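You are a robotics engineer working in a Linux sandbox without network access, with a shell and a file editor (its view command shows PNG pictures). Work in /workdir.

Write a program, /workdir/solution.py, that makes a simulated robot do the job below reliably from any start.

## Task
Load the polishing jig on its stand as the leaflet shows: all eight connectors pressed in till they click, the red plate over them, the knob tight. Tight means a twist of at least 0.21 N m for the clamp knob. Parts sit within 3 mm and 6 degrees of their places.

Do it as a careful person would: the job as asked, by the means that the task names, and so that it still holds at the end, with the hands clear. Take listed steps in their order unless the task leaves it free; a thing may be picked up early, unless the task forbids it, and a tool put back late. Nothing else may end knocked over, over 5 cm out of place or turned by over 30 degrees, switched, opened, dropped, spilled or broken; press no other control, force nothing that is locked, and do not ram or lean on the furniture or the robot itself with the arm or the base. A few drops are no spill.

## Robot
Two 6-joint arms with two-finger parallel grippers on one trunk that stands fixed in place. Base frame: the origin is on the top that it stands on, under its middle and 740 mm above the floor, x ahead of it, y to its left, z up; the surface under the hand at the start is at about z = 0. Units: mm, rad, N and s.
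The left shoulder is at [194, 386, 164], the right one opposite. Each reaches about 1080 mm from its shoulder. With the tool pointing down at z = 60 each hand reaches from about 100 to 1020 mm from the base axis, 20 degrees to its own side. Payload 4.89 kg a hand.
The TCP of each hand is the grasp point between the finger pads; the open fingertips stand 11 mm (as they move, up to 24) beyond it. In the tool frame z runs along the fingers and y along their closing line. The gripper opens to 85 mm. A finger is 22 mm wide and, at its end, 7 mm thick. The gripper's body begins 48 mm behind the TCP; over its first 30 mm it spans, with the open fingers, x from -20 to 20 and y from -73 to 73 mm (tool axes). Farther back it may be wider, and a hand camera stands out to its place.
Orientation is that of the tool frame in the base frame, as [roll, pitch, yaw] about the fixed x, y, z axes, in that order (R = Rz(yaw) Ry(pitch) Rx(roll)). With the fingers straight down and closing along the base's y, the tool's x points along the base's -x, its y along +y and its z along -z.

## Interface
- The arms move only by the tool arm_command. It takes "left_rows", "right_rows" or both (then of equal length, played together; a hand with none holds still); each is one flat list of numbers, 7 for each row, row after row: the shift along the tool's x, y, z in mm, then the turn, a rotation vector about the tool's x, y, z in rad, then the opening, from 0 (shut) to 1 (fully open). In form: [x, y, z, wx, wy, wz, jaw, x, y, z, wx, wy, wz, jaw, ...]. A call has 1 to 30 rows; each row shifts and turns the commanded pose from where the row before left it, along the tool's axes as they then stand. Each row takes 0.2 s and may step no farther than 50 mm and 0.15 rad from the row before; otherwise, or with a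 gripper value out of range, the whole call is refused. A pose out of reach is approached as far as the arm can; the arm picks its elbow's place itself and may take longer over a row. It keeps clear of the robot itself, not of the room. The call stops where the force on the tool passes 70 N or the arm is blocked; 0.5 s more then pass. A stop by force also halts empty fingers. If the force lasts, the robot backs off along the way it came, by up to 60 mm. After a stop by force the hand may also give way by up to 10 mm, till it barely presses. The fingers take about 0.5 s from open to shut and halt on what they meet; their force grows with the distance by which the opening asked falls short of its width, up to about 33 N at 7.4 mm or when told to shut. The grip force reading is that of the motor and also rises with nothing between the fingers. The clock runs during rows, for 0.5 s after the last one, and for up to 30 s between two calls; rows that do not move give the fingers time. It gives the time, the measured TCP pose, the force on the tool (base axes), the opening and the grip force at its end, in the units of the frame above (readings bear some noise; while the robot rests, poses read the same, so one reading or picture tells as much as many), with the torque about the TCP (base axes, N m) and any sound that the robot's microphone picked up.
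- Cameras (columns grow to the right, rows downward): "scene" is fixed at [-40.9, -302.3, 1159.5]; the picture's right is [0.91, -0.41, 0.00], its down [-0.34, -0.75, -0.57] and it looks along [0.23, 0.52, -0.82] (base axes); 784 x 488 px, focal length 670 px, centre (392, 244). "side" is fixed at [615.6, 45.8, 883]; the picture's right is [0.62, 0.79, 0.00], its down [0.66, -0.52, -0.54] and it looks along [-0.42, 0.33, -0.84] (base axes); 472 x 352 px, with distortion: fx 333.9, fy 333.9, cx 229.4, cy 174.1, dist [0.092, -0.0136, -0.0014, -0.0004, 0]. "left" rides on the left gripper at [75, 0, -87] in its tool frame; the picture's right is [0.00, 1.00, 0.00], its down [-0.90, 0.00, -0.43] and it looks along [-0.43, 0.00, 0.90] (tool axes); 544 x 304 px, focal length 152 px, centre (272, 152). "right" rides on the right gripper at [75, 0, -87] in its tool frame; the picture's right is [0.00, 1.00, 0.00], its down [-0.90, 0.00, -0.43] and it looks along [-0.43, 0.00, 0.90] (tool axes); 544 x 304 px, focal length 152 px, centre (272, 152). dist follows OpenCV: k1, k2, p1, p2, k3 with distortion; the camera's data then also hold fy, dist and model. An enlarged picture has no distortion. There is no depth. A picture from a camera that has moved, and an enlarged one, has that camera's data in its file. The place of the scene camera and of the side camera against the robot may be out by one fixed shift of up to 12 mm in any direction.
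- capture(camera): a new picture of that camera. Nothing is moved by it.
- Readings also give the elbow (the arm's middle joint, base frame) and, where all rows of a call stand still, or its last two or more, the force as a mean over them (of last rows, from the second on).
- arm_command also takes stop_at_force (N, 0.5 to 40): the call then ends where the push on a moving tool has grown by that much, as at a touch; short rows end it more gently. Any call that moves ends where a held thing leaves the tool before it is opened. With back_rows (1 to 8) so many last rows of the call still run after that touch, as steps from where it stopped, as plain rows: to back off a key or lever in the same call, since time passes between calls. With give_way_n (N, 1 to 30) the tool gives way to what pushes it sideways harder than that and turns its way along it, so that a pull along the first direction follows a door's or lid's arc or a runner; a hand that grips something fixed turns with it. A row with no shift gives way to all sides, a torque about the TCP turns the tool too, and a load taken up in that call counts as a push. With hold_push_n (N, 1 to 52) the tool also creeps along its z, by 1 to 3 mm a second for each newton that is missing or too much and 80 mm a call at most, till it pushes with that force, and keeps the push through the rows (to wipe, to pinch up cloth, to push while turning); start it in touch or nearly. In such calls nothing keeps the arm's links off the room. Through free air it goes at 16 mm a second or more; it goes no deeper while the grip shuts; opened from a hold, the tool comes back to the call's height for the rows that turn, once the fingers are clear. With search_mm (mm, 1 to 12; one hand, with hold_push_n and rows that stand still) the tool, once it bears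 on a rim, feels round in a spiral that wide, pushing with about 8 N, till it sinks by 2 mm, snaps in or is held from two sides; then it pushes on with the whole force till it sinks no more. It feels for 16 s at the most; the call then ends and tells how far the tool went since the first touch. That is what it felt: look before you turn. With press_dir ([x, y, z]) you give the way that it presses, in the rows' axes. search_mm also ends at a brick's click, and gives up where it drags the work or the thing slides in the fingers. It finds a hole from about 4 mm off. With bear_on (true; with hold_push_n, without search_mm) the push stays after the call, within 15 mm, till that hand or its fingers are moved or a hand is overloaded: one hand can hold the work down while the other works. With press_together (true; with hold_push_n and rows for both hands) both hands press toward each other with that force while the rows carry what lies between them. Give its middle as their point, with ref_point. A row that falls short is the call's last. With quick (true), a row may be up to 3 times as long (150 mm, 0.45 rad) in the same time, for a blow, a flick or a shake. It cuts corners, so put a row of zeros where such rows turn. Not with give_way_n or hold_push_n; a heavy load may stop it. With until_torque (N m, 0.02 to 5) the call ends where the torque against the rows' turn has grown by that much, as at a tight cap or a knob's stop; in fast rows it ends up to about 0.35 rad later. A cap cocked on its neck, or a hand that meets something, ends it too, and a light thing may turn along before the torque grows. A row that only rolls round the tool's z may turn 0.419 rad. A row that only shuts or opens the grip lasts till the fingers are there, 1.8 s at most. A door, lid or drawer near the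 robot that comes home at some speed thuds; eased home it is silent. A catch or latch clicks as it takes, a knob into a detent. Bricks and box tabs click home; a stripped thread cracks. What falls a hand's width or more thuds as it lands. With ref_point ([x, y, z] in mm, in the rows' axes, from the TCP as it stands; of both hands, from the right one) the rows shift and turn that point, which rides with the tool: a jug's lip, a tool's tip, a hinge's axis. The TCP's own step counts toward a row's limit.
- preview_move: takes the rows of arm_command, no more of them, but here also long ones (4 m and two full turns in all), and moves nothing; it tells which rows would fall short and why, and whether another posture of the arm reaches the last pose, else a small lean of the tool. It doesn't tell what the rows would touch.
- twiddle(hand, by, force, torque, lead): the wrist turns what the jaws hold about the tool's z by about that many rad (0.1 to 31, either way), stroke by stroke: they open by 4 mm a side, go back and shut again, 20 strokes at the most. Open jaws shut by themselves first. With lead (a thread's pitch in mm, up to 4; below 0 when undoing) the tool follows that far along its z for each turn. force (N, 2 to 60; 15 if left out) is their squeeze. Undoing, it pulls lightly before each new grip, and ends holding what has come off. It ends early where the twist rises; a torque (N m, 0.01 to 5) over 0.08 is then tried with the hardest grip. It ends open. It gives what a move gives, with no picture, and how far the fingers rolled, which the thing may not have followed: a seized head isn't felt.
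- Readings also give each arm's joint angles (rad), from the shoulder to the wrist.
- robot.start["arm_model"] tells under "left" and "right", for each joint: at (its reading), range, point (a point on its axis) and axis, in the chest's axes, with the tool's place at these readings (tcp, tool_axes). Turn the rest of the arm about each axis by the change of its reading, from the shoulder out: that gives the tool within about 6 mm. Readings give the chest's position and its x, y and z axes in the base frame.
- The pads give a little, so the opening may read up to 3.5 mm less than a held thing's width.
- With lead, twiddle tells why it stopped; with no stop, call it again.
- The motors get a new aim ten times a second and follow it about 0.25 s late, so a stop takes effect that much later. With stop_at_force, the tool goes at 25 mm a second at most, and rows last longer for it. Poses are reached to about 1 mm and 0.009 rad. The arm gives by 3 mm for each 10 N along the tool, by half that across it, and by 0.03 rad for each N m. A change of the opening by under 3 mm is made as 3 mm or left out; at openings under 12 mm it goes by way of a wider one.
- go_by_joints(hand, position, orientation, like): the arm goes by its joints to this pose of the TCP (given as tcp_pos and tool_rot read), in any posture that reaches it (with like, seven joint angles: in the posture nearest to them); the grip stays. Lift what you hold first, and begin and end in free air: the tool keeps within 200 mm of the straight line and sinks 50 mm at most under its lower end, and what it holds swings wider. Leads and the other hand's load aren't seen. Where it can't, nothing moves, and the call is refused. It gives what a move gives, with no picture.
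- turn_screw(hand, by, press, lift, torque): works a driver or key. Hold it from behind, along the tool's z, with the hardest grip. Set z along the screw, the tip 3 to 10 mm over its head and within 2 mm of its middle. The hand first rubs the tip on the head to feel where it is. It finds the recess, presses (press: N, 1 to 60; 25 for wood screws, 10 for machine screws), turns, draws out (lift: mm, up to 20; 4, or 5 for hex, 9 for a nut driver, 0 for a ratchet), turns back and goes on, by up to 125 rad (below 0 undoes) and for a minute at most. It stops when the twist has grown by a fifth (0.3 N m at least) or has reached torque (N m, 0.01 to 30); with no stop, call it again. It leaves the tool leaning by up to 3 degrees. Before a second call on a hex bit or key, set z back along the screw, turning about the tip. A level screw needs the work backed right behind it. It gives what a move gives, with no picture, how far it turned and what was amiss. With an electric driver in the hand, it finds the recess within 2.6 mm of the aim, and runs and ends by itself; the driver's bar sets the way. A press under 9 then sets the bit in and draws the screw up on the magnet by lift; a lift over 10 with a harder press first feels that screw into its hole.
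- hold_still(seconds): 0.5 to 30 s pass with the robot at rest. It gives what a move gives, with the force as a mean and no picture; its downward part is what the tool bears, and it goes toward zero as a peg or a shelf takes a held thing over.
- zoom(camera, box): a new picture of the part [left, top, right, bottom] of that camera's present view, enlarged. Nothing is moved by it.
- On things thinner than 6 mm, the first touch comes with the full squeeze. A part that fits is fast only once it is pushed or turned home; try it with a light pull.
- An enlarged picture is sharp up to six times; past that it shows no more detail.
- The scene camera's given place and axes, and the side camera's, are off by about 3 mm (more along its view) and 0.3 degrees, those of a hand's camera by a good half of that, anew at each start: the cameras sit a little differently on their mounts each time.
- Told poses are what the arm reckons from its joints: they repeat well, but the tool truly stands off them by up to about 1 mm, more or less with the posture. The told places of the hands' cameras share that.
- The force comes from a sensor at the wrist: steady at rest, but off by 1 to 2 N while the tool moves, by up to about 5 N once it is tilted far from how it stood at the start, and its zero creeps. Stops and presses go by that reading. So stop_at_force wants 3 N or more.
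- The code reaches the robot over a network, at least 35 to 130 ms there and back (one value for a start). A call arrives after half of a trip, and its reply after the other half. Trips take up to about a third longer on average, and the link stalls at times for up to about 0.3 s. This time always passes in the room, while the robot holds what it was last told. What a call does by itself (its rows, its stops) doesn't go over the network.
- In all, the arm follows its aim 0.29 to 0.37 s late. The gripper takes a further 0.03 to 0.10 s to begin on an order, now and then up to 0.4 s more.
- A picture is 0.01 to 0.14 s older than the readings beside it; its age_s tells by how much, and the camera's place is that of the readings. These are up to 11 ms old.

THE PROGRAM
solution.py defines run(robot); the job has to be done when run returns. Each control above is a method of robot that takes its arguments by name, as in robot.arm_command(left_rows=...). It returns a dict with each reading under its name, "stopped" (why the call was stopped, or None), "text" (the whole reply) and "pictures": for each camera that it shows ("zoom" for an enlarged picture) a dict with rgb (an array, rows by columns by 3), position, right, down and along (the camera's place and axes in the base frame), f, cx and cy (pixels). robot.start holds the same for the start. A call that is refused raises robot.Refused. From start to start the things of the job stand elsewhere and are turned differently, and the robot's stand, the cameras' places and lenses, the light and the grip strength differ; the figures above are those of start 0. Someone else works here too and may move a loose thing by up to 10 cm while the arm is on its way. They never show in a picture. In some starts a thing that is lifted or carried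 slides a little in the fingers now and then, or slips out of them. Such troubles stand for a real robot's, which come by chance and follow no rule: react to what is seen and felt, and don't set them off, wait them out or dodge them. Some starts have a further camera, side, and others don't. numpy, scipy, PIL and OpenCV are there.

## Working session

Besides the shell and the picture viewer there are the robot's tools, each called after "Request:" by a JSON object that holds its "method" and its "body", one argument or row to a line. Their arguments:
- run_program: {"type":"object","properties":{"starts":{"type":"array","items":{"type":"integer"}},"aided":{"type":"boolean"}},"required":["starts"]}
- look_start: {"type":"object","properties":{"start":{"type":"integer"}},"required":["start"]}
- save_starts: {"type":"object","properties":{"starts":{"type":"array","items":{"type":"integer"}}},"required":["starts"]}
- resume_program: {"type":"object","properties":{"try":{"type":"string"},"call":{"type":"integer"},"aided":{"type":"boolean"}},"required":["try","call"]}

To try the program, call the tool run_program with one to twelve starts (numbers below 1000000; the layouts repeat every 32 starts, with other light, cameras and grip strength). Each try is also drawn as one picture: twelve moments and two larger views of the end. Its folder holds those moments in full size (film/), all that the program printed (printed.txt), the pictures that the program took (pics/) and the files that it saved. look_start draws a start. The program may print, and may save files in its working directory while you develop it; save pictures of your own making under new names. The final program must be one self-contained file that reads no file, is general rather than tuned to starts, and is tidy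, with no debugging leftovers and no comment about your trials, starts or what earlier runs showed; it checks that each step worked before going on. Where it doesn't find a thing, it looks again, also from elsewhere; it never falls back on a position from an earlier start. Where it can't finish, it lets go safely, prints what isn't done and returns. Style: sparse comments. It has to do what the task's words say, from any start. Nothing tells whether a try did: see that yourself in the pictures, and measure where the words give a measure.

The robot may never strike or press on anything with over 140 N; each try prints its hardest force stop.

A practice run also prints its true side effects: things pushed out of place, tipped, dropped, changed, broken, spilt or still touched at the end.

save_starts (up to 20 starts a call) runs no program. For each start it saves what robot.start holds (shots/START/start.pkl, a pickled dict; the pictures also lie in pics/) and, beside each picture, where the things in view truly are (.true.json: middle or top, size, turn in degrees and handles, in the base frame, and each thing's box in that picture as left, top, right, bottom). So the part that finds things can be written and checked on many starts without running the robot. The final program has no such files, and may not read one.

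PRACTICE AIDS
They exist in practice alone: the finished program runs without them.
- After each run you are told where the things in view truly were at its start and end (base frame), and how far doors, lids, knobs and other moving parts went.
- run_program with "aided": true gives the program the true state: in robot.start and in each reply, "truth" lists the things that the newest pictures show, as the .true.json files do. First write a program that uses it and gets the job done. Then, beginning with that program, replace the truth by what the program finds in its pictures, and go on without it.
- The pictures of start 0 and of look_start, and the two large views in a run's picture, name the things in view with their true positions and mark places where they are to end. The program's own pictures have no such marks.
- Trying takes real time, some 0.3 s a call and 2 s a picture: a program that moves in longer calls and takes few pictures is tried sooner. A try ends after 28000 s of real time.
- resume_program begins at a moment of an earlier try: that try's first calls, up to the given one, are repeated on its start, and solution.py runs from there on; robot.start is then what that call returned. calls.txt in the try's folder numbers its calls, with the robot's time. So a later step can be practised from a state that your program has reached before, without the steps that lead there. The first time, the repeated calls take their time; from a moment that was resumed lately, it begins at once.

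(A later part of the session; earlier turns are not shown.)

```bash
cd /workdir && cat src/40_hand.py src/50_plan.py
```

```text
# ---------------------------------------------------------------- the gripper

FULL_OPENING = 85.0
CAMERA_MOUNT = pose([75, 0, -87.4], turn([0, -np.arcsin(0.4303), 0]) @ turn([0, 0, PI / 2]))
# The gripper's solids are outlines in the tool's y and z, drawn out along its x.
SIDEWAYS = pose([0, 0, 0], np.array([[0, 0, 1], [1, 0, 0], [0, 1, 0]]))


def fingertips(opening):
    """How far the fingertips stand beyond the TCP."""
    return np.sqrt(57.15 ** 2 - (opening / 2 - 4.9) ** 2) - 32.6


def slab(outline, low, high, colour=UNKNOWN):
    ring = cv2.convexHull(np.array(outline, np.float32))[:, 0].astype(float)
    return (*(np.c_[ring, np.full(len(ring), z)] for z in (low, high)), colour)


@lru_cache
def gripper(opening):
    y, z = opening / 2, fingertips(opening)
    knuckle = (62 + opening / 15, -61 - opening / 4)
    finger = [([(y, z), (y + 7, z), (y + 7, z - 37), (y, z - 37)], 11),
              ([(y + 7, z - 6), (y + 13, z - 6), (y + 13, z - 37), (y + 7, z - 37)], 7.5),
              ([(y + 1, z - 37), (y + 13, z - 37), (y + 27, z - 43), (y + 31, z - 52), (y + 1, z - 52)], 14),
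              ([(y + 30, z - 47), (y + 20, z - 52), (30, -90), knuckle, (knuckle[0], -92)], 14),
              ([(y + 2, z - 39), (y + 14, z - 39), (20, -80), (7, -80)], 18)]
    palm = slab([(-20, -46), (20, -46), (41, -72), (38, -90), (-38, -90), (-41, -72)], -20, 20)
    return Shape(palm, box(80, 200, -40, 40, UNKNOWN, (0, -185)), box(56, 55, 40, 100, UNKNOWN, (0, -102)),
                 *[slab(np.multiply(outline, [side, 1]), -half, half)
                   for outline, half in finger for side in (1, -1)])


def pad_faces(opening):
    """The finger pads as the camera sees them, with the closing line as the shape's z."""
    tip, inner = fingertips(opening), opening / 2
    arc = 5 * np.array([[1, 0], [0.87, 0.5], [0.5, 0.87], [0, 1]]) + [6, tip - 5]
    outline = [*arc, *arc * [-1, 1], (11, tip - 37), (-11, tip - 37)]
    return Shape(*[slab(outline, z, z + 6.5, DARK) for z in (inner, -inner - 6.5)],
                 *[box(22, 30, z, z + 24, UNKNOWN, (0, tip - 21)) for z in (inner + 6.5, -inner - 30.5)])


def clearance(tool, opening, things):
    """The least gap between the gripper and the things or the bench."""
    body, frame = gripper(opening), tool @ SIDEWAYS
    corners = apply(frame, body.corners)
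    least = corners[:, 2].min()
    for shape, T in things:
        if gap(T, tool) < 220:
            points = shape.skeleton[shape.skeleton @ T[2, :3] + T[2, 3] > corners[:, 2].min() - 5]
            if len(points):
                least = min(least, body.distance(apply(inv(frame) @ T, points)),
                            shape.distance(apply(inv(T), corners[corners[:, 2] < 95])))
    return least


# ---------------------------------------------------------------- one arm

WRIST_OFFSET, WRIST_LINK, TOOL_LENGTH, STRETCHED = 134.0, 100.0, 242.0, 817.0
HOUSING_RADIUS, HOUSING_LENGTH = 86.0, 205.0
GIVE = np.array([0.15, 0.15, 0.33])
HIGH, SWING = 320.0, 0.145


@dataclass
class Load:
    """held is the part's pose in the tool's frame, home the tool's pose where it took the part."""
    name: str
    grip: "Grip"
    held: np.ndarray
    home: np.ndarray


def housing_width(height):
    """How far the shoulder's housing stands out from its axis at a height above that axis."""
    return np.sqrt(np.maximum(0, HOUSING_RADIUS ** 2 - height ** 2))


class Hand:
    def __init__(self, robot, name):
        self.robot, self.name = robot, name
        model = robot.start["arm_model"][name]
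        self.shoulder = np.array(model["point"][0]) + robot.start["chest position"]
        self.outward = np.sign(self.shoulder[1])
        self.lens = robot.start["pictures"][name]
        self.mount, self.calibration, self.camera_errors = CAMERA_MOUNT, 0.0, []
        self.sounds, self.load = [], None
        self.read(robot.start)
        self.aim, self.jaw = self.tcp, FULL_OPENING
        self.first_swing, self.most_swing = self.swing(self.tcp), PI

    def read(self, reply):
        rotation = Rotation.from_euler("xyz", reply[self.name + "_tool_rot"]).as_matrix()
        self.tcp = pose(reply[self.name + "_tcp_pos"], rotation)
        self.force = np.array(reply.get(self.name + "_mean force", reply[self.name + "_force"]))
        self.torque = np.array(reply[self.name + "_ft_torque"])
        self.opening = reply[self.name + "_opening"]
        self.sounds += [str(reply["heard"])] if reply.get("heard") else []
        return reply

    # Reach

    def bearing(self, point):
        x, y = point[:2] - self.shoulder[:2]
        return wrap(np.arctan2(y, x) - self.outward * PI / 4) + self.outward * PI / 4

    def posture(self, T):
        """The wrist's distance and direction from the base, the arm's span and the last joint's angle."""
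        wrist = T[:3, 3] - TOOL_LENGTH * T[:3, 2]
        radius = max(norm(wrist[:2] - self.shoulder[:2]), WRIST_OFFSET)
        out = np.sqrt(radius ** 2 - WRIST_OFFSET ** 2)
        azimuth = self.bearing(wrist) + self.outward * np.arcsin(WRIST_OFFSET / radius)
        ahead = np.array([np.cos(azimuth), np.sin(azimuth), 0])
        link = T[:3, 2] @ ahead * np.array([0, 0, 1]) - T[2, 2] * ahead
        link /= norm(link)
        span = np.hypot(out - WRIST_LINK * link @ ahead, wrist[2] - self.shoulder[2] - WRIST_LINK * link[2])
        return out, azimuth, span, np.arctan2(link @ T[:3, 1], -link @ T[:3, 0])

    def swing(self, T):
        return self.outward * self.posture(T)[1]

    def mind(self, points):
        """Limits the outward swing, in which the shoulder's housing sweeps low over the bench."""
        x, y, z = (points - self.shoulder).T
        radius, width = np.hypot(x, y), housing_width(z)
        swings = self.outward * np.arctan2(y, x) + PI / 2 - np.arcsin(np.minimum(1, width / radius))
        self.most_swing = swings[(radius < HOUSING_LENGTH) & (width > 0)].min(initial=PI)

    def dodge(self, T):
        """T moved out as far as it takes for the load to clear the shoulder's housing."""
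        if self.load is None:
            return T
        frame = upright(*self.shoulder, self.posture(T)[1])
        ahead, aside, up = apply(inv(frame) @ T @ self.load.held, self.load.grip.shape.skeleton).T
        lack = (housing_width(up) - ahead)[-self.outward * aside < HOUSING_LENGTH].max(initial=0)
        return shifted(T, *lack * frame[:3, 0])

    def strain(self, T):
        """How awkward a pose is for this arm; infinite where it is surely out of reach."""
        out, azimuth, span, roll = self.posture(T)
        if out < 110 or span > STRETCHED - 6 or abs(roll) > 2.9 or self.outward * azimuth > self.most_swing:
            return np.inf
        cramped = 190 + 15 * np.cos(roll) + max(0, 75 - T[2, 3]) - out
        wrist = T[:2, 3] - TOOL_LENGTH * T[:2, 2]
        intruding = 400 - norm(wrist - self.shoulder[:2] * [1, -1])
        return norm(np.maximum(0, [cramped / 70, (span - 770) / 100, intruding / 70])) ** 2 + 0.01 * abs(roll)

    def route(self, A, B, keep_out=240.0, height=0.0):
        """Level waypoints from A to B that go round the base and keep the last joint in its range."""
        (yaw_a, lean_a), (yaw_b, lean_b) = angles_of(A), angles_of(B)
        (_, azimuth_a, _, roll_a), (_, azimuth_b, _, roll_b) = self.posture(A), self.posture(B)
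        twist = azimuth_b - azimuth_a - roll_b + roll_a
        twist += wrap(yaw_b - yaw_a - twist)
        a, b = A[:2, 3] - self.shoulder[:2], B[:2, 3] - self.shoulder[:2]
        first, sweep = self.bearing(A[:3, 3]), self.bearing(B[:3, 3]) - self.bearing(A[:3, 3])
        z = max(A[2, 3], B[2, 3], height)
        count = int(min(20, 1 + max(norm(a - b) / 60, abs(twist) / 0.4, abs(sweep) / 0.25)))
        path = [shifted(A, z=z - A[2, 3])]
        for t in np.arange(1, count) / count:
            point = a + t * (b - a)
            bearing = first + t * sweep if abs(sweep) > 2 else first + wrap(np.arctan2(*point[::-1]) - first)
            away = np.array([np.cos(bearing), np.sin(bearing)])
            T = downward(*self.shoulder[:2] + norm(point) * away, z,
                         yaw_a + bearing - first + t * (twist - sweep), lean_a + t * (lean_b - lean_a))
            radius = (T[:2, 3] - TOOL_LENGTH * T[:2, 2] - self.shoulder[:2]) @ away
            path.append(shifted(T, *away * (np.clip(radius, keep_out, 940 - z / 2) - radius)))
        return path + [shifted(B, z=z - B[2, 3]), B]

    def preview(self, path):
        rows = np.ravel(self.rows(path, 1e4, 1.5)).tolist()
        return self.robot.preview_move(**{self.name + "_rows": rows})["text"]

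    def can_follow(self, path):
        return "short" not in self.preview(path)

    def way_to(self, B, then=()):
        """A route that the arm can follow to B and on through the further poses, or None."""
        for keep_out, height in ((240, 0), (320, 0), (280, HIGH)):
            path = self.route(self.aim, B, keep_out, height)
            if max(map(self.swing, path)) > max(self.most_swing, self.swing(self.aim) + 0.01):
                continue
            text = self.preview([*path, *then])
            if "short" not in text:
                return path
            note('    preview', self.name, B, len(path), text[:260])  # dbg
            if "no clear posture" in text:
                break
        return None

    def can_work(self, tool, part):
        """Whether the arm gets down to a pose from the travel height, with some play."""
        inward = self.shoulder[:2] - tool[:2, 3]
        play = 3 * inward / norm(inward)
        then = [shifted(tool, z=30), shifted(tool, *play, -4), shifted(tool, *-play)]
        return self.way_to(hover(tool, part), then) is not None

    # Moves

    def steps(self, path, step, swing):
        poses = [self.aim]
        for T in path:
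            first, change = poses[-1], step_between(poses[-1], T)
            n = int(max(norm(change[:3]) / step, norm(change[3:]) / swing)) + 1
            poses += [nudged(first, change * i / n) for i in range(1, n + 1)]
        return poses

    def rows(self, path, step, swing):
        poses = self.steps(path, step, swing)
        return [[*step_between(np.eye(4), inv(A) @ B), self.jaw / FULL_OPENING] for A, B in zip(poses, poses[1:])]

    def play(self, path, step=40.0, **options):
        """Commands the poses in turn, whatever the tool meets; False if the call was stopped."""
        rows = self.rows(path, step, SWING)
        for i in range(0, len(rows), 30):
            flat = np.ravel(rows[i:i + 30]).tolist()
            if self.read(self.robot.arm_command(**{self.name + "_rows": flat}, **options))["stopped"]:
                self.aim = self.tcp
                return False
        self.aim = path[-1]
        return True

    def move(self, *path, step=40.0, **options):
        """Goes through the poses in free air; False if it didn't arrive."""
        path = [self.dodge(T) for T in self.steps(path, step, SWING)[1:]]
        self.play(path, step, **options)
        miss = step_between(path[-1], self.tcp)
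        arrived = norm(miss[:3]) < 2.5 and norm(miss[3:]) < 0.03
        self.aim = nudged(path[-1], 0.4 * miss) if arrived else self.tcp
        self.check_hold()
        return arrived

    def check_hold(self):
        if self.load and self.opening < 2:
            name, self.load = self.load.name, None
            raise Setback(f"the {name} slipped out of the fingers")

    def go(self, B):
        path = self.way_to(B)
        if path is None:
            raise Setback(f"the {self.name} arm can't get to its place")
        if not self.move(*path) and not (gap(self.tcp, self.dodge(B)) < 10 and self.move(B)):
            nearest = np.argmin([norm(step_between(T, self.tcp)[:3]) for T in path])
            self.move(path[max(0, nearest - 1)], step=15)
            raise Setback(f"the {self.name} arm was held up")

    def rise(self, height, step=25.0):
        self.move(shifted(self.aim, z=max(0, height - self.aim[2, 3])), step=step)

    def keep_off(self, track):
        """Draws back from the other arm's track, swinging out no farther than it stood at first."""
        def room(T):
            return min(360, norm(track - T[:2, 3], axis=1).min())

        swings = np.linspace(0, np.clip(self.first_swing, 0, self.most_swing - 0.05), 4)
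        rest = max((upright(*self.shoulder[:2], 0, self.outward * swing)
                    @ downward(out, -self.outward * WRIST_OFFSET, HIGH, PI)
                    for swing in swings for out in (270, 420, 570)), key=room)
        if self.tcp[2, 3] < HIGH - 40:
            self.rise(HIGH)
        if room(self.tcp) < room(rest) - 20:
            self.go(rest)

    def grip(self, opening):
        self.jaw, self.load = float(opening), None
        self.play([self.aim])

    def rest(self):
        self.read(self.robot.hold_still(seconds=0.5))

    def press(self, goal, force, zero):
        """Lowers the tool to goal, giving way sideways, till it clicks or pushes with that force.

        zero is the force reading in free air. Gives the pose that the tool came to.
        """
        give = self.tcp[:3, :3] * GIVE @ self.tcp[:3, :3].T
        stalls, aside, sink = 0, np.zeros(2), 0.0
        start = shifted(goal, z=self.tcp[2, 3] - goal[2, 3])
        for _ in range(40):
            push, height = self.force - zero, self.tcp[2, 3]
            if self.clicked() or stalls == 2 or height < goal[2, 3] - 4:
                break
            aside += 0.12 * (push[:2] - np.clip(push[:2], -0.8, 0.8))
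            sink += np.clip((force - push[2]) * give[2, 2], -3, 3)
            self.play([shifted(start, *aside - max(0, push[2]) * give[:2, 2], -sink)], step=3.1)
            self.check_hold()
            stuck = self.tcp[2, 3] > height - 0.3 and self.force[2] - zero[2] > 0.85 * force
            stalls = stalls + 1 if stuck else 0
        reached = pose(self.tcp[:3, 3], goal[:3, :3])
        self.play([reached], step=4)
        return reached

    def clicked(self):
        return any("snap" in sound or "click" in sound for sound in self.sounds)

    # Pictures

    def lookout(self, radius, bearing, yaw=0.0):
        """A pose high over the bench, the camera facing away from the base unless turned by yaw."""
        return upright(*self.shoulder[:2], 0, bearing) @ downward(np.clip(radius, 290, 760), 0, HIGH - 20, PI + yaw)

    def look(self, points=None):
        """A picture from the hand, enlarged to the given points if any."""
        self.rest()
        if points is None:
            picture = self.robot.capture(camera=self.name)["pictures"][self.name]
        else:
            whole = View(self.lens, self.tcp @ self.mount)
            pixels = np.clip(whole.project(points), 0, whole.size)
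            share = (np.ptp(pixels, axis=0) + 8) / whole.size
            half = whole.size / 2 * np.clip(share.max(), 1 / 6, 1)
            middle = np.clip((pixels.min(0) + pixels.max(0)) / 2, half, whole.size - half)
            crop = [int(round(v)) for v in (*(middle - half), *(middle + half))]
            picture = self.robot.zoom(camera=self.name, box=crop)["pictures"]["zoom"]
        # The camera's told pose is steadier than the tool's, but off it by a fixed amount.
        told = told_frame(picture)
        self.camera_errors.append(step_between(told, self.tcp @ CAMERA_MOUNT))
        self.tcp = nudged(told, np.median(self.camera_errors, 0)) @ inv(CAMERA_MOUNT)
        return View(picture, self.tcp @ self.mount, [(gripper(round(self.opening)), self.tcp @ SIDEWAYS)])

    def calibrate(self):
        """Finds how the camera sits on the hand from where it sees the open fingers."""
        self.grip(FULL_OPENING)
        view = self.look(apply(self.tcp, [[11, 54, 18], [11, -54, -20], [-11, 0, 0]]))
        view.blind = []
        pads, T = pad_faces(self.opening), self.tcp @ pose([0, 0, 0], turn([PI / 2, 0, 0]))
        loose = (3, 3, 3, 0, 0, 0)
        tries = [fit([view], pads, shifted(T, z=z), (), 6, 0, loose) for z in (-4, -2, 0, 2, 4)]
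        best = fit([view], pads, max(tries, key=lambda f: f.score).T, (), 0, 0, loose)
        if best.score > max(0.6, self.calibration):
            self.calibration = best.score
            self.mount = pose(-apply(inv(self.tcp), best.T[:3, 3])) @ self.mount


# ---------------------------------------------------------------- choosing how to hold a part

TRAVEL = 106.0
LEANS = (0, 0.1, -0.1, 0.2, -0.2, 0.3, -0.3, 0.4, -0.4, 0.5, -0.5, 0.65, -0.65)


@dataclass
class Grip:
    """holds are poses of the tool on a part; each may be turned about the part's axis in so many turns."""
    shape: Shape
    width: int
    slack: int
    turns: int
    symmetry: int
    holds: list

    def tool(self, i, n):
        return upright(0, 0, 0, i * 2 * PI / self.turns) @ self.holds[n]


def pinch(width, height, depth, lean, aside=0.0):
    """Pinches a part at a height on its axis, that deep in the pads and that far off their middle."""
    return downward(0, 0, height, 0, lean) @ pose([aside, 0, depth - fingertips(width)])


def pinches(width, height, depth, lowest):
    """A pinch for each lean, raised till the pads stay above lowest."""
    return [pinch(width, max(height, lowest + depth * np.cos(lean) + 11 * abs(np.sin(lean))), depth, lean)
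            for lean in LEANS]


OFF_CENTRE = [pinch(9, 23, 6, side * lean, side * 5) for lean in (0.26, 0.3, 0.34) for side in (1, -1)]
GRIPS = dict(jig=Grip(jig_with(()), 18, 10, 24, 2, pinches(18, 27, 7, 11)),
             connector=Grip(CONNECTOR, 9, 5, 4, 2, pinches(9, 23, 6, 12.5) + OFF_CENTRE),
             plate=Grip(PLATE, 28, 10, 24, 8, pinches(28, 16, 8, 7.5)),
             knob=Grip(KNOB, 30, 10, 24, 24, pinches(30, 14, 8.5, 4)))
ON_BOOT = Grip(CONNECTOR, 0, 0, 8, 8, [pinch(0, CONNECTOR_LENGTH + 3, 0, lean) for lean in LEANS[:9]])


def hover(tool, part):
    return shifted(tool, z=TRAVEL - part[2, 3])


class Site:
    """A pose of a part among other things, and what each way to hold it there costs each hand."""

    def __init__(self, bench, grip, T, things, key=None):
        self.grip, self.T, self.key = grip, T, key
        self.cost = {hand: np.full((grip.turns, len(grip.holds)), np.inf) for hand in bench.hands}
        for i, n in np.ndindex(grip.turns, len(grip.holds)):
            tool = self.tool(i, n)
            strains = [hand.strain(tool) + hand.strain(hover(tool, T)) / 2 for hand in bench.hands]
            if min(strains) == np.inf:
                continue
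            room = min(clearance(tool, grip.width, things),
                       clearance(tool, grip.width + grip.slack, [*things, (grip.shape, T)]))
            if room > 0.5:
                common = tilt_of(tool) / 2 + 0.08 * max(0, 3 - room) + bench.crowding(tool)
                for hand, strain in zip(bench.hands, strains):
                    self.cost[hand][i, n] = common + strain

    def tool(self, i, n):
        return self.T @ self.grip.tool(i, n)

    def least(self):
        return min(cost.min() for cost in self.cost.values())


@dataclass
class Plan:
    """grasp is the tool's pose on the part, spin the part's turn from its target's pose."""
    hand: Hand
    source: Site
    target: Site
    grasp: np.ndarray
    spin: np.ndarray


def cheapest(hand, sources, targets):
    """(cost, source, its turn, target, its turn, hold) of the best way from a source to a target."""
    best = (np.inf,)
    for a, b in product(sources, targets):
        i, j = np.indices((a.grip.turns,) * 2)
        alike = (i - j) * a.grip.symmetry % a.grip.turns == 0
        costs = np.where(alike[..., None], a.cost[hand][:, None] + b.cost[hand], np.inf)
        if costs.min() < best[0]:
            i, j, n = np.unravel_index(costs.argmin(), costs.shape)
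            best = (costs.min(), a, i, b, j, n)
    return best
```

```bash
cd /workdir && cat src/60_bench.py
```

```text
# ---------------------------------------------------------------- what is known of the bench

BENCH_LOW, BENCH_HIGH, BENCH_CELL = (-80, -640), (640, 960), 5
BENCH = plan_grid(BENCH_LOW, BENCH_HIGH, BENCH_CELL)
BULK = np.array([[75, 0, -100, 35], [0, 0, -70, 65], [0, 0, -160, 50], [0, 0, -242, 65]])
FLAT = (3, 3, 1, 0, 0, 0.3)


class Bench:
    def __init__(self, robot):
        self.robot = robot
        self.hands = [Hand(robot, "left"), Hand(robot, "right")]
        self.active = None
        self.where = {}
        self.sockets, self.ports = EIGHT, ()
        self.bare = np.zeros(BENCH.shape[:2], bool)
        self.room = np.zeros(BENCH.shape[:2])

    def shape(self, name):
        if name == "jig":
            return jig_with(self.ports)
        return holder_with(self.sockets) if name == "holder" else PARTS[name].shape

    def things(self, *but):
        return [(self.shape(name), T) for name, T in self.where.items() if name not in but]

    def use(self, hand, *places):
        """Makes room for a hand to work at the places."""
        for arm in self.hands:
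            arm.mind(np.vstack([np.zeros(3), *(apply(T, shape.skeleton) for shape, T in self.things())]))
        track = np.vstack([np.linspace(hand.shoulder[:2], T[:2, 3], 12) for T in (hand.tcp, *places)])
        next(other for other in self.hands if other is not hand).keep_off(track)
        self.active = hand

    def note_bare(self, view):
        layer, covered = flatten(view, view.maps["mat"], BENCH, 0)
        self.bare |= covered & (layer > 0.6)
        self.map_room()
        return view

    def map_room(self):
        free = self.bare.copy()
        for name, T in self.where.items():
            free |= norm(BENCH - T[:2, 3], axis=2) < PARTS[name].radius + 10
        free = cv2.medianBlur(free.astype(np.uint8), 5)
        self.room = BENCH_CELL * (distance_transform_edt(free) - distance_transform_edt(1 - free))

    def room_at(self, points):
        """How far the points lie inside the ground on which nothing unknown stands."""
        i, j = np.rint((points[..., :2] - BENCH_LOW) / BENCH_CELL).astype(int).T
        return self.room[np.clip(j, 0, len(self.room) - 1), np.clip(i, 0, self.room.shape[1] - 1)]

    def crowding(self, tool):
        """How deep the hand's bulk reaches in over unknown things, such as the leaflets."""
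        points = apply(tool, BULK[:, :3])
        feared = np.minimum(300, 3 * (BULK[:, 3] - self.room_at(points)))
        return max(0, (feared - points[:, 2]).max()) / 800

    def scene(self):
        return self.note_bare(View(self.robot.capture(camera="scene")["pictures"]["scene"]))

    def overlook(self, T, hands=None):
        """Brings a hand high over a place, its camera facing it; None if neither can."""
        options = []
        for hand, swing, beyond in product(hands or self.hands, (0, 1.2, -1.2), (40, -40, 120)):
            reach = gap(T, pose(hand.shoulder))
            tool = hand.lookout(reach + beyond, hand.bearing(T[:3, 3]), swing)
            cost = gap(tool @ CAMERA_MOUNT, T) + reach / 5 + 100 * (hand is not self.active)
            options.append((cost, hand, tool))
        for _, hand, tool in sorted(options, key=lambda option: option[0])[:12]:
            self.use(hand, tool)
            if hand.way_to(tool):
                hand.go(tool)
                if hand.calibration < 0.9:
                    hand.calibrate()
                return hand
        return None

    def views_round(self, hand, T):
        """Enlarged pictures of a place from three sides."""
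        reach, views = gap(T, pose(hand.shoulder)), []
        for beyond, aside in ((150, 0), (10, 130), (10, -130)):
            tool = hand.lookout(reach + beyond, hand.bearing(T[:3, 3]) + aside / max(reach, 220))
            self.use(hand, tool)
            if hand.way_to(tool):
                hand.go(tool)
                views.append(hand.look(T[:3, 3] + list(product((-50, 50), (-50, 50), (-20, 30)))))
        return views

    def outlooks(self):
        """Ever more wide pictures: from the fixed camera, then from the hands."""
        yield self.scene()
        for y in (400, 0, -300, 750):
            if hand := self.overlook(upright(280, y, 0)):
                hand.grip(FULL_OPENING)
                yield self.note_bare(hand.look())
                yield self.scene()

    def match(self, view, name, T, reach=5.0, swing=0.1):
        loose = FLAT if name != "knob" else (3, 3, 0, 0, 0, 0)
        found = fit([view], self.shape(name), T, self.things(name), reach, swing * (name != "knob"), loose)
        found.score *= min(1, found.count / 40)
        note('  match', name, getattr(view, 'n', ''), found)  # dbg
        return found

    def close_look(self, hand, name, T):
        corners = apply(T, self.shape(name).corners)
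        return hand.look(np.vstack([corners + [6, 6, 0], corners - [6, 6, 0]]))

    def inspect(self, name, guess):
        """Looks for a part from above a guess at its place."""
        part, hand = PARTS[name], self.overlook(guess)
        if hand is None:
            return None
        wide = self.note_bare(hand.look())
        for _, T in spot(wide, part, guess[:2, 3] - 70, guess[:2, 3] + 70, 2):
            if self.taken(name, T):
                continue
            view = self.close_look(hand, name, T)
            T = next((T for _, T in spot(view, part, T[:2, 3] - 15, T[:2, 3] + 15, 1)), T)
            yaws = (0, -PI / 12, PI / 12) if name == "plate" else (0,)
            found = max((self.match(view, name, T @ upright(0, 0, 0, yaw), 6, 0.14) for yaw in yaws),
                        key=lambda f: f.score)
            if found.score > 0.55:
                return found.T
        return None

    def taken(self, name, T):
        return any(gap(T, other) < min(PARTS[key].radius, 55) for key, other in self.where.items() if key != name)

    def find(self, name):
        known = self.where.pop(name, None)
        T = None if known is None else self.inspect(name, known)
        for view in self.outlooks() if T is None else ():
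            guesses = [g for score, g in spot(view, PARTS[name], (-20, -520), (560, 900), 6)
                       if score > 0.15 and not self.taken(name, g)]
            T = next((T for g in guesses[:3] if (T := self.inspect(name, g)) is not None), None)
            if T is not None:
                break
        if T is None:
            raise Failed(f"the {name} can't be found")
        if known is not None and abs(wrap(yaw_of(T) - yaw_of(known))) > PI / 2:
            T = T @ upright(0, 0, 0, PI)
        self.where[name] = T
        self.map_room()
        note('FOUND', name, T)  # dbg

    def confirm(self, hand, name):
        """Measures a part anew from where the hand is; False if it isn't where it was."""
        found = self.match(self.close_look(hand, name, self.where[name]), name, self.where[name], 4, 0.05)
        if found.score > 0.65:
            self.where[name] = found.T
        return found.score > 0.65

    def plan(self, sources, targets):
        """The cheapest way from a source to a target that the arm confirms it can go, or None."""
        confirmed = set()
        for _ in range(200):
            ways = [(cheapest(hand, sources, targets), hand) for hand in self.hands]
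            way, hand = min(ways, key=lambda w: w[0][0] + 0.25 * (w[1] is not self.active))
            if way[0] == np.inf:
                return None
            _, a, i, b, j, n = way
            self.use(hand, a.T, b.T)
            for site, k in ((b, j), (a, i)):
                if (hand, site, k, n) not in confirmed and not hand.can_work(site.tool(k, n), site.T):
                    site.cost[hand][k, n] = np.inf
                    site.cost[hand][:, n] += 0.03
                    site.cost[hand] += 0.02
                    note('  out of reach', hand.name, site.key, k, n, np.array(hand.posture(site.tool(k, n))))  # dbg
                    break
                confirmed.add((hand, site, k, n))
            else:
                note('PLAN', hand.name, a.key, i, '->', b.key, j, 'hold', n, 'lean', angles_of(b.tool(j, n))[1], 'cost', a.cost[hand][i, n], b.cost[hand][j, n])  # dbg
                spin = upright(0, 0, 0, (j - i) * 2 * PI / a.grip.turns)
                return Plan(hand, a, b, a.grip.tool(i, n), spin)
        return None
```

```bash
cd /workdir && cat src/70_job.py; cat tools/dbg.py; cat tools/lib.py; cat exp3.py; cat tools/mkshim.py; cat tools/which.py | head -30
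```

```text
# ---------------------------------------------------------------- taking and placing

FEELERS = np.vstack([[0, 0], [0, 0], circle(0.9, 6), circle(1.8, 10, 0.3)])
# How freely each part may sit in the fingers, and the score from which a fit is sure.
IN_HAND = dict(jig=((2, 2, 1, 0.05, 0.05, 0.1), 0.8), plate=((2, 2, 1, 0.05, 0.05, 0.1), 0.85),
               knob=((2, 2, 1, 0.03, 0.03, 0), 0.7), connector=((2, 2, 0.5, 0.02, 0.02, 0), 0.55))


@dataclass
class Seat:
    """A part's pose on a base; it meets the rim that much higher, and counts as in from within."""
    base: str
    T: np.ndarray
    rim: float
    within: float
    force: float
    firm: float = 0.0


def measure_load(view, tool, load, things):
    """The load's pose in the tool's frame; where it isn't seen as it was, other ways to sit are tried."""
    loose, sure = IN_HAND[load.name]
    pads = tool @ pose([0, 0, fingertips(load.grip.width) - 6])

    def trial(T):
        found = fit([view], load.grip.shape, T, things, 3, 0.07 * bool(loose[5]), loose)
        found.score *= found.count > 30
        return found

    def turned(T):
        return [T @ upright(0, 0, 0, angle) for angle in (0.13, -0.13, 0.26, -0.26, 0.39) if loose[5]]

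    def sunk(T):
        return [shifted(T, z=-depth) for depth in (4, 8, 12, 16, 20)]

    def tipped(T):
        return [pads @ pose([0, 0, 0], turn([0, angle, 0])) @ inv(pads) @ T
                for angle in (0.12, -0.12, 0.24, -0.24, 0.36, -0.36)]

    start = tool @ load.held
    best = trial(start)
    for others in (turned, sunk, tipped, turned):
        if best.score < sure:
            found = max(map(trial, others(start)), key=lambda f: f.score, default=best)
            if found.score > best.score + 0.15:
                best, start = found, found.T
    note('  in hand', load.name, getattr(view, 'n', ''), step_between(load.held, inv(tool) @ best.T) * [1, 1, 1, 57.3, 57.3, 57.3], best.score, best.count, 'true', true_held(tool, load.name, load.held))  # dbg
    if best.score < 0.55:
        return load.held
    seen = inv(tool) @ best.T
    if load.name == "connector":
        tip = step_between(load.held, seen)[4]
        return pose(seen[:3, 3] * [1, 0, 1], turn([0, tip * (abs(tip) > 0.05), 0]) @ load.held[:3, :3])
    return seen


class Handling(Bench):
    def pick(self, plan, name, T):
        """Grips the part at T."""
        hand, grip = plan.hand, plan.source.grip
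        tool = T @ plan.grasp
        hand.grip(grip.width + grip.slack + 2)
        hand.move(hover(tool, T))
        if not (hand.move(shifted(tool, z=4), step=5, stop_at_force=8) and hand.move(tool)):
            raise Setback(f"the fingers met something on the way to the {name}")
        hand.grip(0)
        hand.rest()
        held = inv(hand.tcp) @ T
        held[1, 3] = 0
        note('  gripped', hand.opening, held)  # dbg
        if abs(hand.opening - grip.width + 0.5) > 2:
            self.let_go(hand, grip)
            raise Setback(f"the fingers missed the {name}")
        hand.aim, hand.load, hand.sounds = hand.tcp, Load(name, grip, held, hand.tcp), []

    def carry(self, hand, place):
        """Lifts the load and brings it over a place."""
        hand.move(shifted(hand.aim, z=12), step=4)
        hand.move(hover(hand.aim, hand.aim @ hand.load.held), step=20)
        sabotage(self, hand, place)  # dbg
        hand.go(hover(place @ inv(hand.load.held), place))

    def see_load(self, hand):
        corners = apply(hand.aim @ hand.load.held, hand.load.grip.shape.corners)
        view = hand.look(np.vstack([corners + 6, corners - [6, 6, 14]]))
        hand.check_hold()
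        hand.load.held = measure_load(view, hand.tcp, hand.load, self.things())

    def feel_in(self, hand, seat, spin):
        """Lowers the load into its seat, trying round about while it stands on the rim."""
        load, place = hand.load, self.where[seat.base] @ seat.T @ spin
        for x, y in FEELERS:
            self.see_load(hand)
            zero, goal = hand.force, shifted(place, x, y) @ inv(load.held)
            if (clearance(goal, load.grip.width, self.things()) < -2.5
                    or not hand.move(shifted(goal, z=hand.aim[2, 3] - goal[2, 3]), step=5)):
                raise Setback(f"the {load.name} has shifted too far in the fingers")
            hand.move(shifted(goal, z=min(seat.rim + 2.5, hand.aim[2, 3] - goal[2, 3])), step=5, stop_at_force=6)
            reached = hand.press(goal, seat.force, zero)
            left = reached[2, 3] - goal[2, 3]
            note('  pressed', x, y, 'left', step_between(goal, reached)[:3], hand.sounds)  # dbg
            if seat.firm and not hand.clicked() and abs(left - seat.rim) > 2:
                reached = hand.press(shifted(reached, z=-left), seat.firm, zero)
                left = reached[2, 3] - goal[2, 3]
                note('  pressed on', step_between(goal, reached)[:3], hand.sounds)  # dbg
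            if hand.clicked() or left < seat.within:
                return reached
            if left > seat.rim + 1.5:
                load.held = inv(reached) @ shifted(reached @ load.held, z=seat.rim - left)
            hand.move(shifted(reached, z=max(0, seat.rim - left) + 5), step=5)
        raise Setback(f"the {load.name} doesn't go into its place")

    def let_go(self, hand, grip):
        hand.grip(grip.width + grip.slack)
        hand.move(shifted(hand.aim, z=25), step=8)
        hand.rise(150)

    def put_back(self, hand):
        """Sets the load down where it was taken, and lets go once it stands."""
        load = hand.load
        hand.move(hover(hand.aim, hand.aim @ load.held), step=10)
        hand.go(shifted(load.home, z=max(0, hand.aim[2, 3] - load.home[2, 3], TRAVEL - (load.home @ load.held)[2, 3])))
        hand.rest()
        zero = hand.force
        hand.move(shifted(load.home, z=12), step=5, stop_at_force=6)
        hand.press(load.home, 9, zero)
        self.let_go(hand, load.grip)

    def free_hand(self):
        """Leaves the working hand empty and clear of the parts."""
        hand = self.active
        if hand is None:
            return
        if hand.load:
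            try:
                self.put_back(hand)
            except Setback:
                if hand.load:
                    hand.move(shifted(hand.aim, z=-hand.aim[2, 3]), step=5, stop_at_force=5)
                    self.let_go(hand, hand.load.grip)
        hand.rise(200)


# ---------------------------------------------------------------- the job

KNOB_ENTRY, THREAD = 7.0, 7.2
TIGHT_ENOUGH, TIGHT = 0.26, 0.35
SEATS = dict(jig=Seat("stand", pose([0, 0, STAND_FLOOR]), STAND_TOP - STAND_FLOOR, 4, 9),
             plate=Seat("jig", pose([0, 0, POST_TOP]), STUD_TOP - POST_TOP, 2.5, 9),
             knob=Seat("jig", pose([0, 0, STUD_TOP - KNOB_ENTRY]), KNOB_ENTRY, 4, 5))
PORT_SEATS = [Seat("jig", pose([*p, PORT_FLOOR]), PORT_TOP - PORT_FLOOR, 5, 14, 30) for p in PORTS]


class Job(Handling):
    def prepare(self, hand, near):
        if not hand.calibration:
            self.overlook(near, [hand])

    def bring(self, name):
        """Puts a part into its seat and keeps hold of it; gives the hand and its pose."""
        grip, seat = GRIPS[name], SEATS[name]
        self.find(name)
        source = Site(self, grip, self.where[name], self.things(name))
        target = Site(self, grip, self.where[seat.base] @ seat.T, self.things(name))
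        plan = self.plan([source], [target])
        if plan is None:
            raise Setback(f"neither arm can bring the {name} to its place")
        hand = plan.hand
        self.prepare(hand, target.T)
        hand.go(hover(target.T @ plan.spin @ plan.grasp, target.T))
        self.confirm(hand, seat.base)
        hand.go(hover(source.T @ plan.grasp, source.T))
        if not self.confirm(hand, name):
            raise Setback(f"the {name} has moved")
        self.pick(plan, name, self.where[name])
        del self.where[name]
        self.carry(hand, self.where[seat.base] @ seat.T @ plan.spin)
        reached = self.feel_in(hand, seat, plan.spin)
        return hand, reached, self.where[seat.base] @ seat.T @ plan.spin

    def set_down(self, name):
        hand, _, place = self.bring(name)
        self.let_go(hand, GRIPS[name])
        self.where[name] = place
        if not self.confirm(hand, name):
            raise Setback(f"the {name} isn't in its place")

    def load_jig(self):
        self.set_down("jig")

    def load_plate(self):
        self.set_down("plate")

    def load_connector(self):
        if "holder" not in self.where:
            self.find("holder")
        grip, holder, jig = GRIPS["connector"], self.where["holder"], self.where["jig"]
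        sources = [Site(self, grip, holder @ pose([*SOCKETS[k], SOCKET_FLOOR]),
                        [*self.things("holder"), (holder_with(without(self.sockets, k)), holder)], k)
                   for k in self.sockets]
        targets = [Site(self, grip, jig @ PORT_SEATS[k].T, self.things(), k) for k in EIGHT if k not in self.ports]
        targets.sort(key=lambda site: -site.least())
        plan = next((plan for target in targets if (plan := self.plan(sources, [target]))), None)
        if plan is None:
            raise Failed("neither arm can bring a connector to a free port")
        hand, socket, port = plan.hand, plan.source.key, plan.target.key
        self.prepare(hand, holder)
        hand.go(hover(plan.source.T @ plan.grasp, plan.source.T))
        if not self.confirm(hand, "holder"):
            self.find("holder")
            raise Setback("the holder has moved")
        self.pick(plan, "connector", self.where["holder"] @ pose([*SOCKETS[socket], SOCKET_FLOOR]))
        self.sockets = without(self.sockets, socket)
        self.carry(hand, plan.target.T @ plan.spin)
        self.confirm(hand, "jig")
        self.feel_in(hand, PORT_SEATS[port], plan.spin)
        self.let_go(hand, grip)
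        if not hand.clicked():
            self.push_home(port)
        self.ports = tuple(sorted({*self.ports, port}))

    def push_home(self, port):
        """Presses on a connector's boot with the shut fingers."""
        site = Site(self, ON_BOOT, self.where["jig"] @ PORT_SEATS[port].T, self.things())
        plan = self.plan([site], [site])
        if plan is None:
            raise Failed("a connector hasn't clicked, and neither arm can press it")
        hand, tool = plan.hand, site.T @ plan.grasp
        hand.go(hover(tool, site.T))
        hand.grip(0)
        hand.rest()
        zero, hand.sounds = hand.force, []
        hand.move(shifted(tool, z=3), step=5, stop_at_force=6)
        reached = hand.press(shifted(tool, z=-3), 50, zero)
        note('  pushed', step_between(tool, reached)[:3], hand.sounds)  # dbg
        hand.rise(150)
        if not hand.clicked():
            raise Failed("a connector doesn't click")

    def load_knob(self):
        grip = GRIPS["knob"]
        hand, start, _ = self.bring("knob")
        knob = pose((start @ hand.load.held)[:3, 3])
        if tilt_of(start) > 0.25:
            self.let_go(hand, grip)
            site = Site(self, grip, knob, self.things())
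            plan = self.plan([site], [site])
            hand = plan.hand
            hand.go(hover(knob @ plan.grasp, knob))
            self.confirm(hand, "jig")
            knob = pose([*self.where["jig"][:2, 3], knob[2, 3]])
            self.pick(plan, "knob", knob)
            start = hand.aim
        self.tighten(hand, start, knob)
        self.let_go(hand, grip)

    def stroke_range(self, hand, at):
        """The widest span of turns about the stud, from and to, that the arm can make."""
        def free(angle):
            tool = at(angle, -THREAD)
            return hand.strain(tool) < hand.strain(at(0)) + 0.6 and clearance(tool, 39, self.things()) > 0.5

        steps = 0.15 * np.arange(1, 20)
        back, on = (np.cumprod([free(side * a) for a in steps]).sum() for side in (-1, 1))
        while back + on >= 2:
            if back + on <= 20:
                path = [at(a, -THREAD) for a in 0.15 * np.r_[np.linspace(0, on, 9), np.linspace(on, -back, 15)]]
                if hand.can_follow(path):
                    return -0.15 * back, 0.15 * on
            back, on = (back - 1, on) if back > on else (back, on - 1)
        raise Failed("the arm has no room to turn the knob")

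    def tighten(self, hand, start, axis):
        def at(angle, z=0.0):
            return axis @ upright(0, 0, z, -angle) @ inv(axis) @ start

        def arc(a, b):
            return [at(angle, sunk) for angle in np.linspace(a, b, int(abs(b - a) / 0.14) + 2)[1:]]

        def angle_now():
            return middle + wrap(angles_of(start)[0] - angles_of(hand.tcp)[0] - middle)

        def twist():
            return np.mean([hand.rest() or hand.torque[2] + np.cross(hand.tcp[:3, 3] - axis[:3, 3], hand.force)[2] / 1000
                            for _ in range(3)])

        first, last = self.stroke_range(hand, at)
        note('  strokes', first, last)  # dbg
        middle, turned, sunk, angle, firm = (first + last) / 2, 0.0, 0.0, 0.0, 0
        for _ in range(150):
            free = not firm and (last - angle < 0.1 or hand.play(arc(angle, last), until_torque=0.12))
            turned += angle_now() - angle
            sunk = -min(THREAD, PITCH * turned / (2 * PI))
            hand.grip(39)
            hand.move(*arc(angle_now(), first))
            angle = first
            if free:
                if turned > 2 * PI * (THREAD / PITCH + 4):
                    raise Failed("the knob doesn't get tight")
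                hand.grip(0)
                continue
            zero = twist()
            hand.grip(0)
            twists = [0.0]
            while max(twists) < TIGHT and angle < last and (max(twists) > 0.1 or angle < first + 1.2):
                angle += 0.08
                hand.play([at(angle, sunk)])
                twists.append(twist() - zero)
                note('  twist', turned, angle - first, twists[-1], hand.force)  # dbg
            turned += angle - first
            firm += sum(t > TIGHT_ENOUGH for t in twists)
            if max(twists) >= TIGHT or firm >= 6:
                undo_test(hand, at, angle, sunk, twist, zero)  # dbg
                return
        raise Failed("the knob doesn't get tight")

    def attempt(self, step):
        for _ in range(5):
            try:
                checkpoint(self, step.__name__)  # dbg
                return step()
            except Setback as setback:
                reason = setback
                note('SETBACK', step.__name__, str(reason))  # dbg
                self.free_hand()
                if 'slipped' in str(reason): slipped(self, step)  # dbg
        raise reason

    def work(self):
        for hand in self.hands:
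            hand.rise(HIGH)
        self.find("stand")
        for step in (self.load_jig, *[self.load_connector] * 8, self.load_plate, self.load_knob):
            self.attempt(step)


def without(keys, key):
    return tuple(k for k in keys if k != key)


def run(robot):
    job = Job(robot)
    try:
        job.work()
    except Failed as reason:
        print("Not done:", reason)
    job.free_hand()


import pickle as _pk, time as _time
np.set_printoptions(suppress=True, linewidth=200, precision=2)
SHOTS = []
_T0 = _time.time()
def _fmt(x):
    if isinstance(x, Fit): return f"{_fmt(x.T)} sc {x.score:.2f} n {x.count}"
    if isinstance(x, np.ndarray) and x.shape == (4, 4): return f"[{x[0,3]:.1f} {x[1,3]:.1f} {x[2,3]:.1f} y{np.degrees(yaw_of(x)):.1f} t{np.degrees(tilt_of(x)):.1f}]"
    if isinstance(x, np.ndarray) and x.ndim == 1: return '[' + ' '.join(f'{v:.2f}' if abs(v) < 10 else f'{v:.1f}' for v in x) + ']'
    return round(float(x), 2) if isinstance(x, (float, np.floating)) else x
def note(*a):
    with open('log.txt', 'a') as f: print(*map(_fmt, a), file=f)
_look = Hand.look
def _look2(self, *a, **k):
    v = _look(self, *a, **k)
    d = dict(rgb=v.rgb, f=v.f, cx=v.centre[0], cy=v.centre[1], frame=v.frame, tcp=self.tcp, w=self.opening, hand=self.name, t=self.time, mount=self.mount)
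    with open('shots.pkl', 'ab') as f: _pk.dump(d, f)
    SHOTS.append(1); v.n = len(SHOTS) - 1
    return v
Hand.look = _look2
_read = Hand.read
def _read2(self, r):
    _read(self, r); self.time = r['time']
    extra = {k[:40]: (v[:150].replace('stopped in ', '').replace('the force on the tool changed by as much as was asked; the commanded pose now lies', 'FORCE')[:110] if isinstance(v, str) else v) for k, v in r.items() if not k.startswith(('hardest', 'stops so', 'left_', 'right_', 'chest', 'stopped in', 'left j', 'right j')) and k not in ('text', 'time', 'pictures', 'truth', 'arm_model') and v}
    note('!' if extra else '.', r['time'], self.name[0], self.tcp[:3, 3], 'f', self.force, 'tq', self.torque, 'w', self.opening, extra or '')
    return r
Hand.read = _read2
_cal = Hand.calibrate
def _cal2(self):
    _cal(self); note('CAL', self.name, self.calibration, self.mount[:3, 3] - CAMERA_MOUNT[:3, 3])
Hand.calibrate = _cal2
_run = run
def run(robot):
    try: _run(robot)
    finally: note('REAL', _time.time() - _T0)
TRUTH = [[]]
_TN = dict(jig='eight-port jig', plate='hold-down plate', knob='clamp knob', connector='unpolished connector')
_MID = dict(jig=34.5, plate=11, knob=10, connector=27.5)
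class _Spy:
    def __init__(s, r): s.r = r; s.start = r.start; s.Refused = r.Refused
    def __getattr__(s, k):
        f = getattr(s.r, k)
        def g(**kw):
            out = f(**kw)
            if k in ('zoom', 'capture') and 'truth' in out: TRUTH[0] = out['truth']
            return out
        return g
def true_held(tool, name, held):
    L = TRUTH[0]['things'] if isinstance(TRUTH[0], dict) else TRUTH[0]
    p = apply(tool @ held, [0, 0, _MID[name]])
    L = [t for t in L if t['name'] == _TN[name]]
    if not L: return ''
    t = min(L, key=lambda t: norm(t['centre'] - p))
    return f"{_fmt((t['centre'] - p) @ tool[:3, :3])} yaw {wrap(t['yaw'] - np.degrees(yaw_of(tool @ held)), 180):.0f} tilt {t.get('tilt')}"
def checkpoint(job, label):
    t = max(h.time for h in job.hands)
    note('STEP', label, t)
    st = dict(job={k: v for k, v in vars(job).items() if k not in ('robot', 'hands', 'active', 'room')}, active=job.active and job.active.name, time=t, label=label)
    for h in job.hands: st[h.name] = {k: getattr(h, k) for k in ('mount', 'calibration', 'camera_errors', 'jaw', 'aim', 'first_swing')}
    start = {**job.robot.start, 'pictures': {k: {**v, 'rgb': v['rgb'][:0]} for k, v in job.robot.start['pictures'].items()}}
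    with open('states.pkl', 'ab') as f: _pk.dump((start, st), f)
def slipped(job, step):
    h = job.active; h.grip(85); h.look(); h.rise(300); h.look(); job.scene()
    note('TRUTH', [(t['name'][-9:], t['centre'], t['yaw'], t.get('tilt')) for t in (TRUTH[0]['things'] if isinstance(TRUTH[0], dict) else TRUTH[0])])
    checkpoint(job, 'slipped')
    if step.__name__ == 'load_connector': raise Failed('connector slipped')
_run2 = run
def run(robot): _run2(_Spy(robot))
def undo_test(*a): pass
def sabotage(*a): pass
import sys,pickle,glob,json,time,os; sys.path.insert(0,'/workdir/tools')
for _f in sorted(glob.glob('/workdir/src/*.py')): exec(compile(open(_f).read(),_f,'exec'))
from geo import tile
np.set_printoptions(suppress=True,linewidth=200,precision=2)
NAMES={'eight-port jig':'jig','hold-down plate':'plate','clamp knob':'knob','connector holder':'holder'}
def truth(s):
    T={};con=set();leaf=set()
    for f in glob.glob(f'/workdir/shots/{s}/pics/*.true.json'):
        for t in json.load(open(f))['things']:
            if t['name'] in NAMES: T[NAMES[t['name']]]=(*t['centre'][:2],t['yaw'])
            if t['name']=='unpolished connector': con.add((*t['centre'][:2],t['yaw']))
    if 'holder' not in T and len(con)==8: T['holder']=tuple(np.mean(list(con),0))
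    return T
def draw(v,shape,T,others=(),sc=1,im=None):
    e=Edges(v,shape,T,others,.8); im=cv2.resize(v.rgb,None,fx=sc,fy=sc) if im is None else im
    if not len(e.points): return im
    o,c=e.peaks()
    for p,k,oo in zip(e.pixels,c,o): cv2.circle(im,tuple(np.round((p*sc-.5)*8).astype(int)),6,(255,255,0) if k and abs(oo)<1.2 else (255,0,255),-1,cv2.LINE_AA,3)
    return im
def shots(run):
    out=[]
    with open(glob.glob(f'/workdir/runs/{run}*')[0]+'/shots.pkl','rb') as f:
        while True:
            try: out.append(pickle.load(f))
            except EOFError: return out
def sview(c): return View(c,c['frame'])
def note(*a): pass
def true_held(*a): return ''


def _things(): return TRUTH[0]['things'] if isinstance(TRUTH[0], dict) else TRUTH[0]
DROPS = {0: [(0.0, 0), (0.5, 1), (1.0, 0), (0.8, 1)], 1: [(0.15, 1), (0.45, 1), (0.9, 0), (0.7, 0)],
         11: [(0.1, 0), (0.6, 1), (0.85, 1), (0.3, 1)], 12: [(0.25, 1), (0.95, 1), (0.65, 1), (0.4, 0)]}
def sabotage(job, hand, place):
    todo = DROPS.get(which(job.robot))
    if not todo or hand.load.name != 'connector': return
    share, moving = todo.pop(0)
    path = hand.steps(hand.way_to(hover(place @ inv(hand.load.held), place)), 20, SWING)
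    d = np.r_[0, np.cumsum([gap(a, b) for a, b in zip(path, path[1:])])]
    k = max(1, int(np.searchsorted(d, share * d[-1] - 1e-3)))
    if moving:
        rows = np.array(hand.rows(path[1:k + 4], 40, .15)); rows[max(0, k - 1):, 6] = 22 / 85
        for i in range(0, len(rows), 30): hand.read(job.robot.arm_command(**{hand.name + '_rows': rows[i:i + 30].ravel().tolist()}))
        hand.aim = hand.tcp
    else: hand.move(*path[1:k + 1])
    job.lost = path[k] @ hand.load.held
    hand.grip(22)
    raise Setback('slipped')
def slipped(job, step):
    if which(job.robot) not in DROPS:
        if step.__name__ != 'load_connector': return
        job.lost = job.active.tcp
    job.active.grip(85)
    hand = job.overlook(job.lost); wide = hand.look()
    known = [apply(job.where['holder'], [*SOCKETS[k], 44]) for k in job.sockets] + job.__dict__.setdefault('old', [])
    L = [t for t in _things() if t['name'] == 'unpolished connector' and min(norm(t['centre'] - p) for p in known) > 6]
    note('STRAY', job.lost, [{k: v for k, v in t.items() if k not in ('name', 'box')} for t in L])
    if L:
        t = min(L, key=lambda t: norm(t['centre'] - job.lost[:3, 3])); job.old.append(np.array(t['centre']))
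        views = job.views_round(hand, pose(np.array(t['centre']) * [1, 1, 0] + [5, -5, 25]))
        with open('strays.pkl', 'ab') as f:
            _pk.dump(dict(wide=wide.n, views=[v.n for v in views], truth=t, all=_things(), lost=job.lost, where=dict(job.where), sockets=job.sockets, ports=job.ports), f)
    checkpoint(job, 'slipped')
    if not DROPS.get(which(job.robot)): raise Failed('connector slipped')
_run3 = run
def run(robot):
    if which(robot) == 18:
        for k in (2, 4, 0): PORT_SEATS[k].force, PORT_SEATS[k].firm = 3, 0
    _run3(robot)
"""mkshim.py START [state.pkl]: writes shim.py for resume_program"""
import sys,pickle,base64,zlib
def write(start,state,body):
    start=dict(start); start['pictures']={k:{**v,'rgb':v['rgb'][:0]} for k,v in start['pictures'].items()}
    for k,v in start['pictures'].items(): v['shape']=(304,544,3)
    blob=base64.b64encode(zlib.compress(pickle.dumps((start,state),protocol=4))).decode()
    open('/workdir/shim.py','w').write(f'''

def run(robot):
    import base64, zlib
    start, state = _pk.loads(zlib.decompress(base64.b64decode("{blob}")))
    for v in start['pictures'].values(): v['rgb'] = np.zeros(v['shape'], np.uint8)
    class P:
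        Refused = robot.Refused
        def __getattr__(s, k): return getattr(robot, k)
    p = P(); p.start = start
    job = Job(p)
    for k, v in state['job'].items(): setattr(job, k, v)
    job.map_room()
    now = robot.hold_still(seconds=0.5)
    for h in job.hands:
        h.read(now); h.aim = h.tcp
        for k, v in state[h.name].items(): setattr(h, k, v)
    job.active = next((h for h in job.hands if h.name == state['active']), None)
    try:
        {body}
    except Failed as e: print('Not done:', e)
    finally: note('REAL', _time.time() - _T0)
''')


_POS = {(-40.9, -302.3, 1159.5): 0, (831.2, -578.4, 740.3): 1, (95.4, 1150.5, 686.9): 2, (910.5, 107.2, 744.5): 3, (773.0, -352.6, 936.8): 4, (846.9, -9.0, 706.9): 5, (858.6, 155.2, 834.2): 6, (-100.0, -214.9, 809.0): 7, (937.6, 784.1, 723.9): 8, (1043.7, 649.6, 1082.6): 9, (-108.9, 72.5, 856.8): 10, (841.5, 593.0, 792.1): 11, (861.3, 271.4, 735.9): 12, (39.4, 979.1, 732.0): 13, (773.4, -217.7, 793.1): 14, (-26.1, 785.7, 846.4): 15, (-65.8, -215.9, 791.2): 16, (1078.4, -44.9, 1015.6): 17, (591.3, 1176.8, 1155.1): 18, (48.2, -169.6, 826.8): 19, (852.4, -62.8, 629.5): 20, (-48.1, -120.9, 840.8): 21, (719.3, 248.7, 911.6): 22, (-105.7, 1061.5, 726.7): 23, (-241.6, 1002.8, 865.7): 24, (931.9, 716.9, 610.8): 25, (1194.4, 404.2, 1002.1): 26, (656.7, 72.5, 911.4): 27, (1130.5, 1372.8, 962.5): 28, (897.8, 667.6, 795.0): 29, (-88.2, 46.5, 852.1): 30, (881.0, 151.3, 679.6): 31}
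def which(robot): return _POS.get(tuple(map(float, robot.start['pictures']['scene']['position'])))
```

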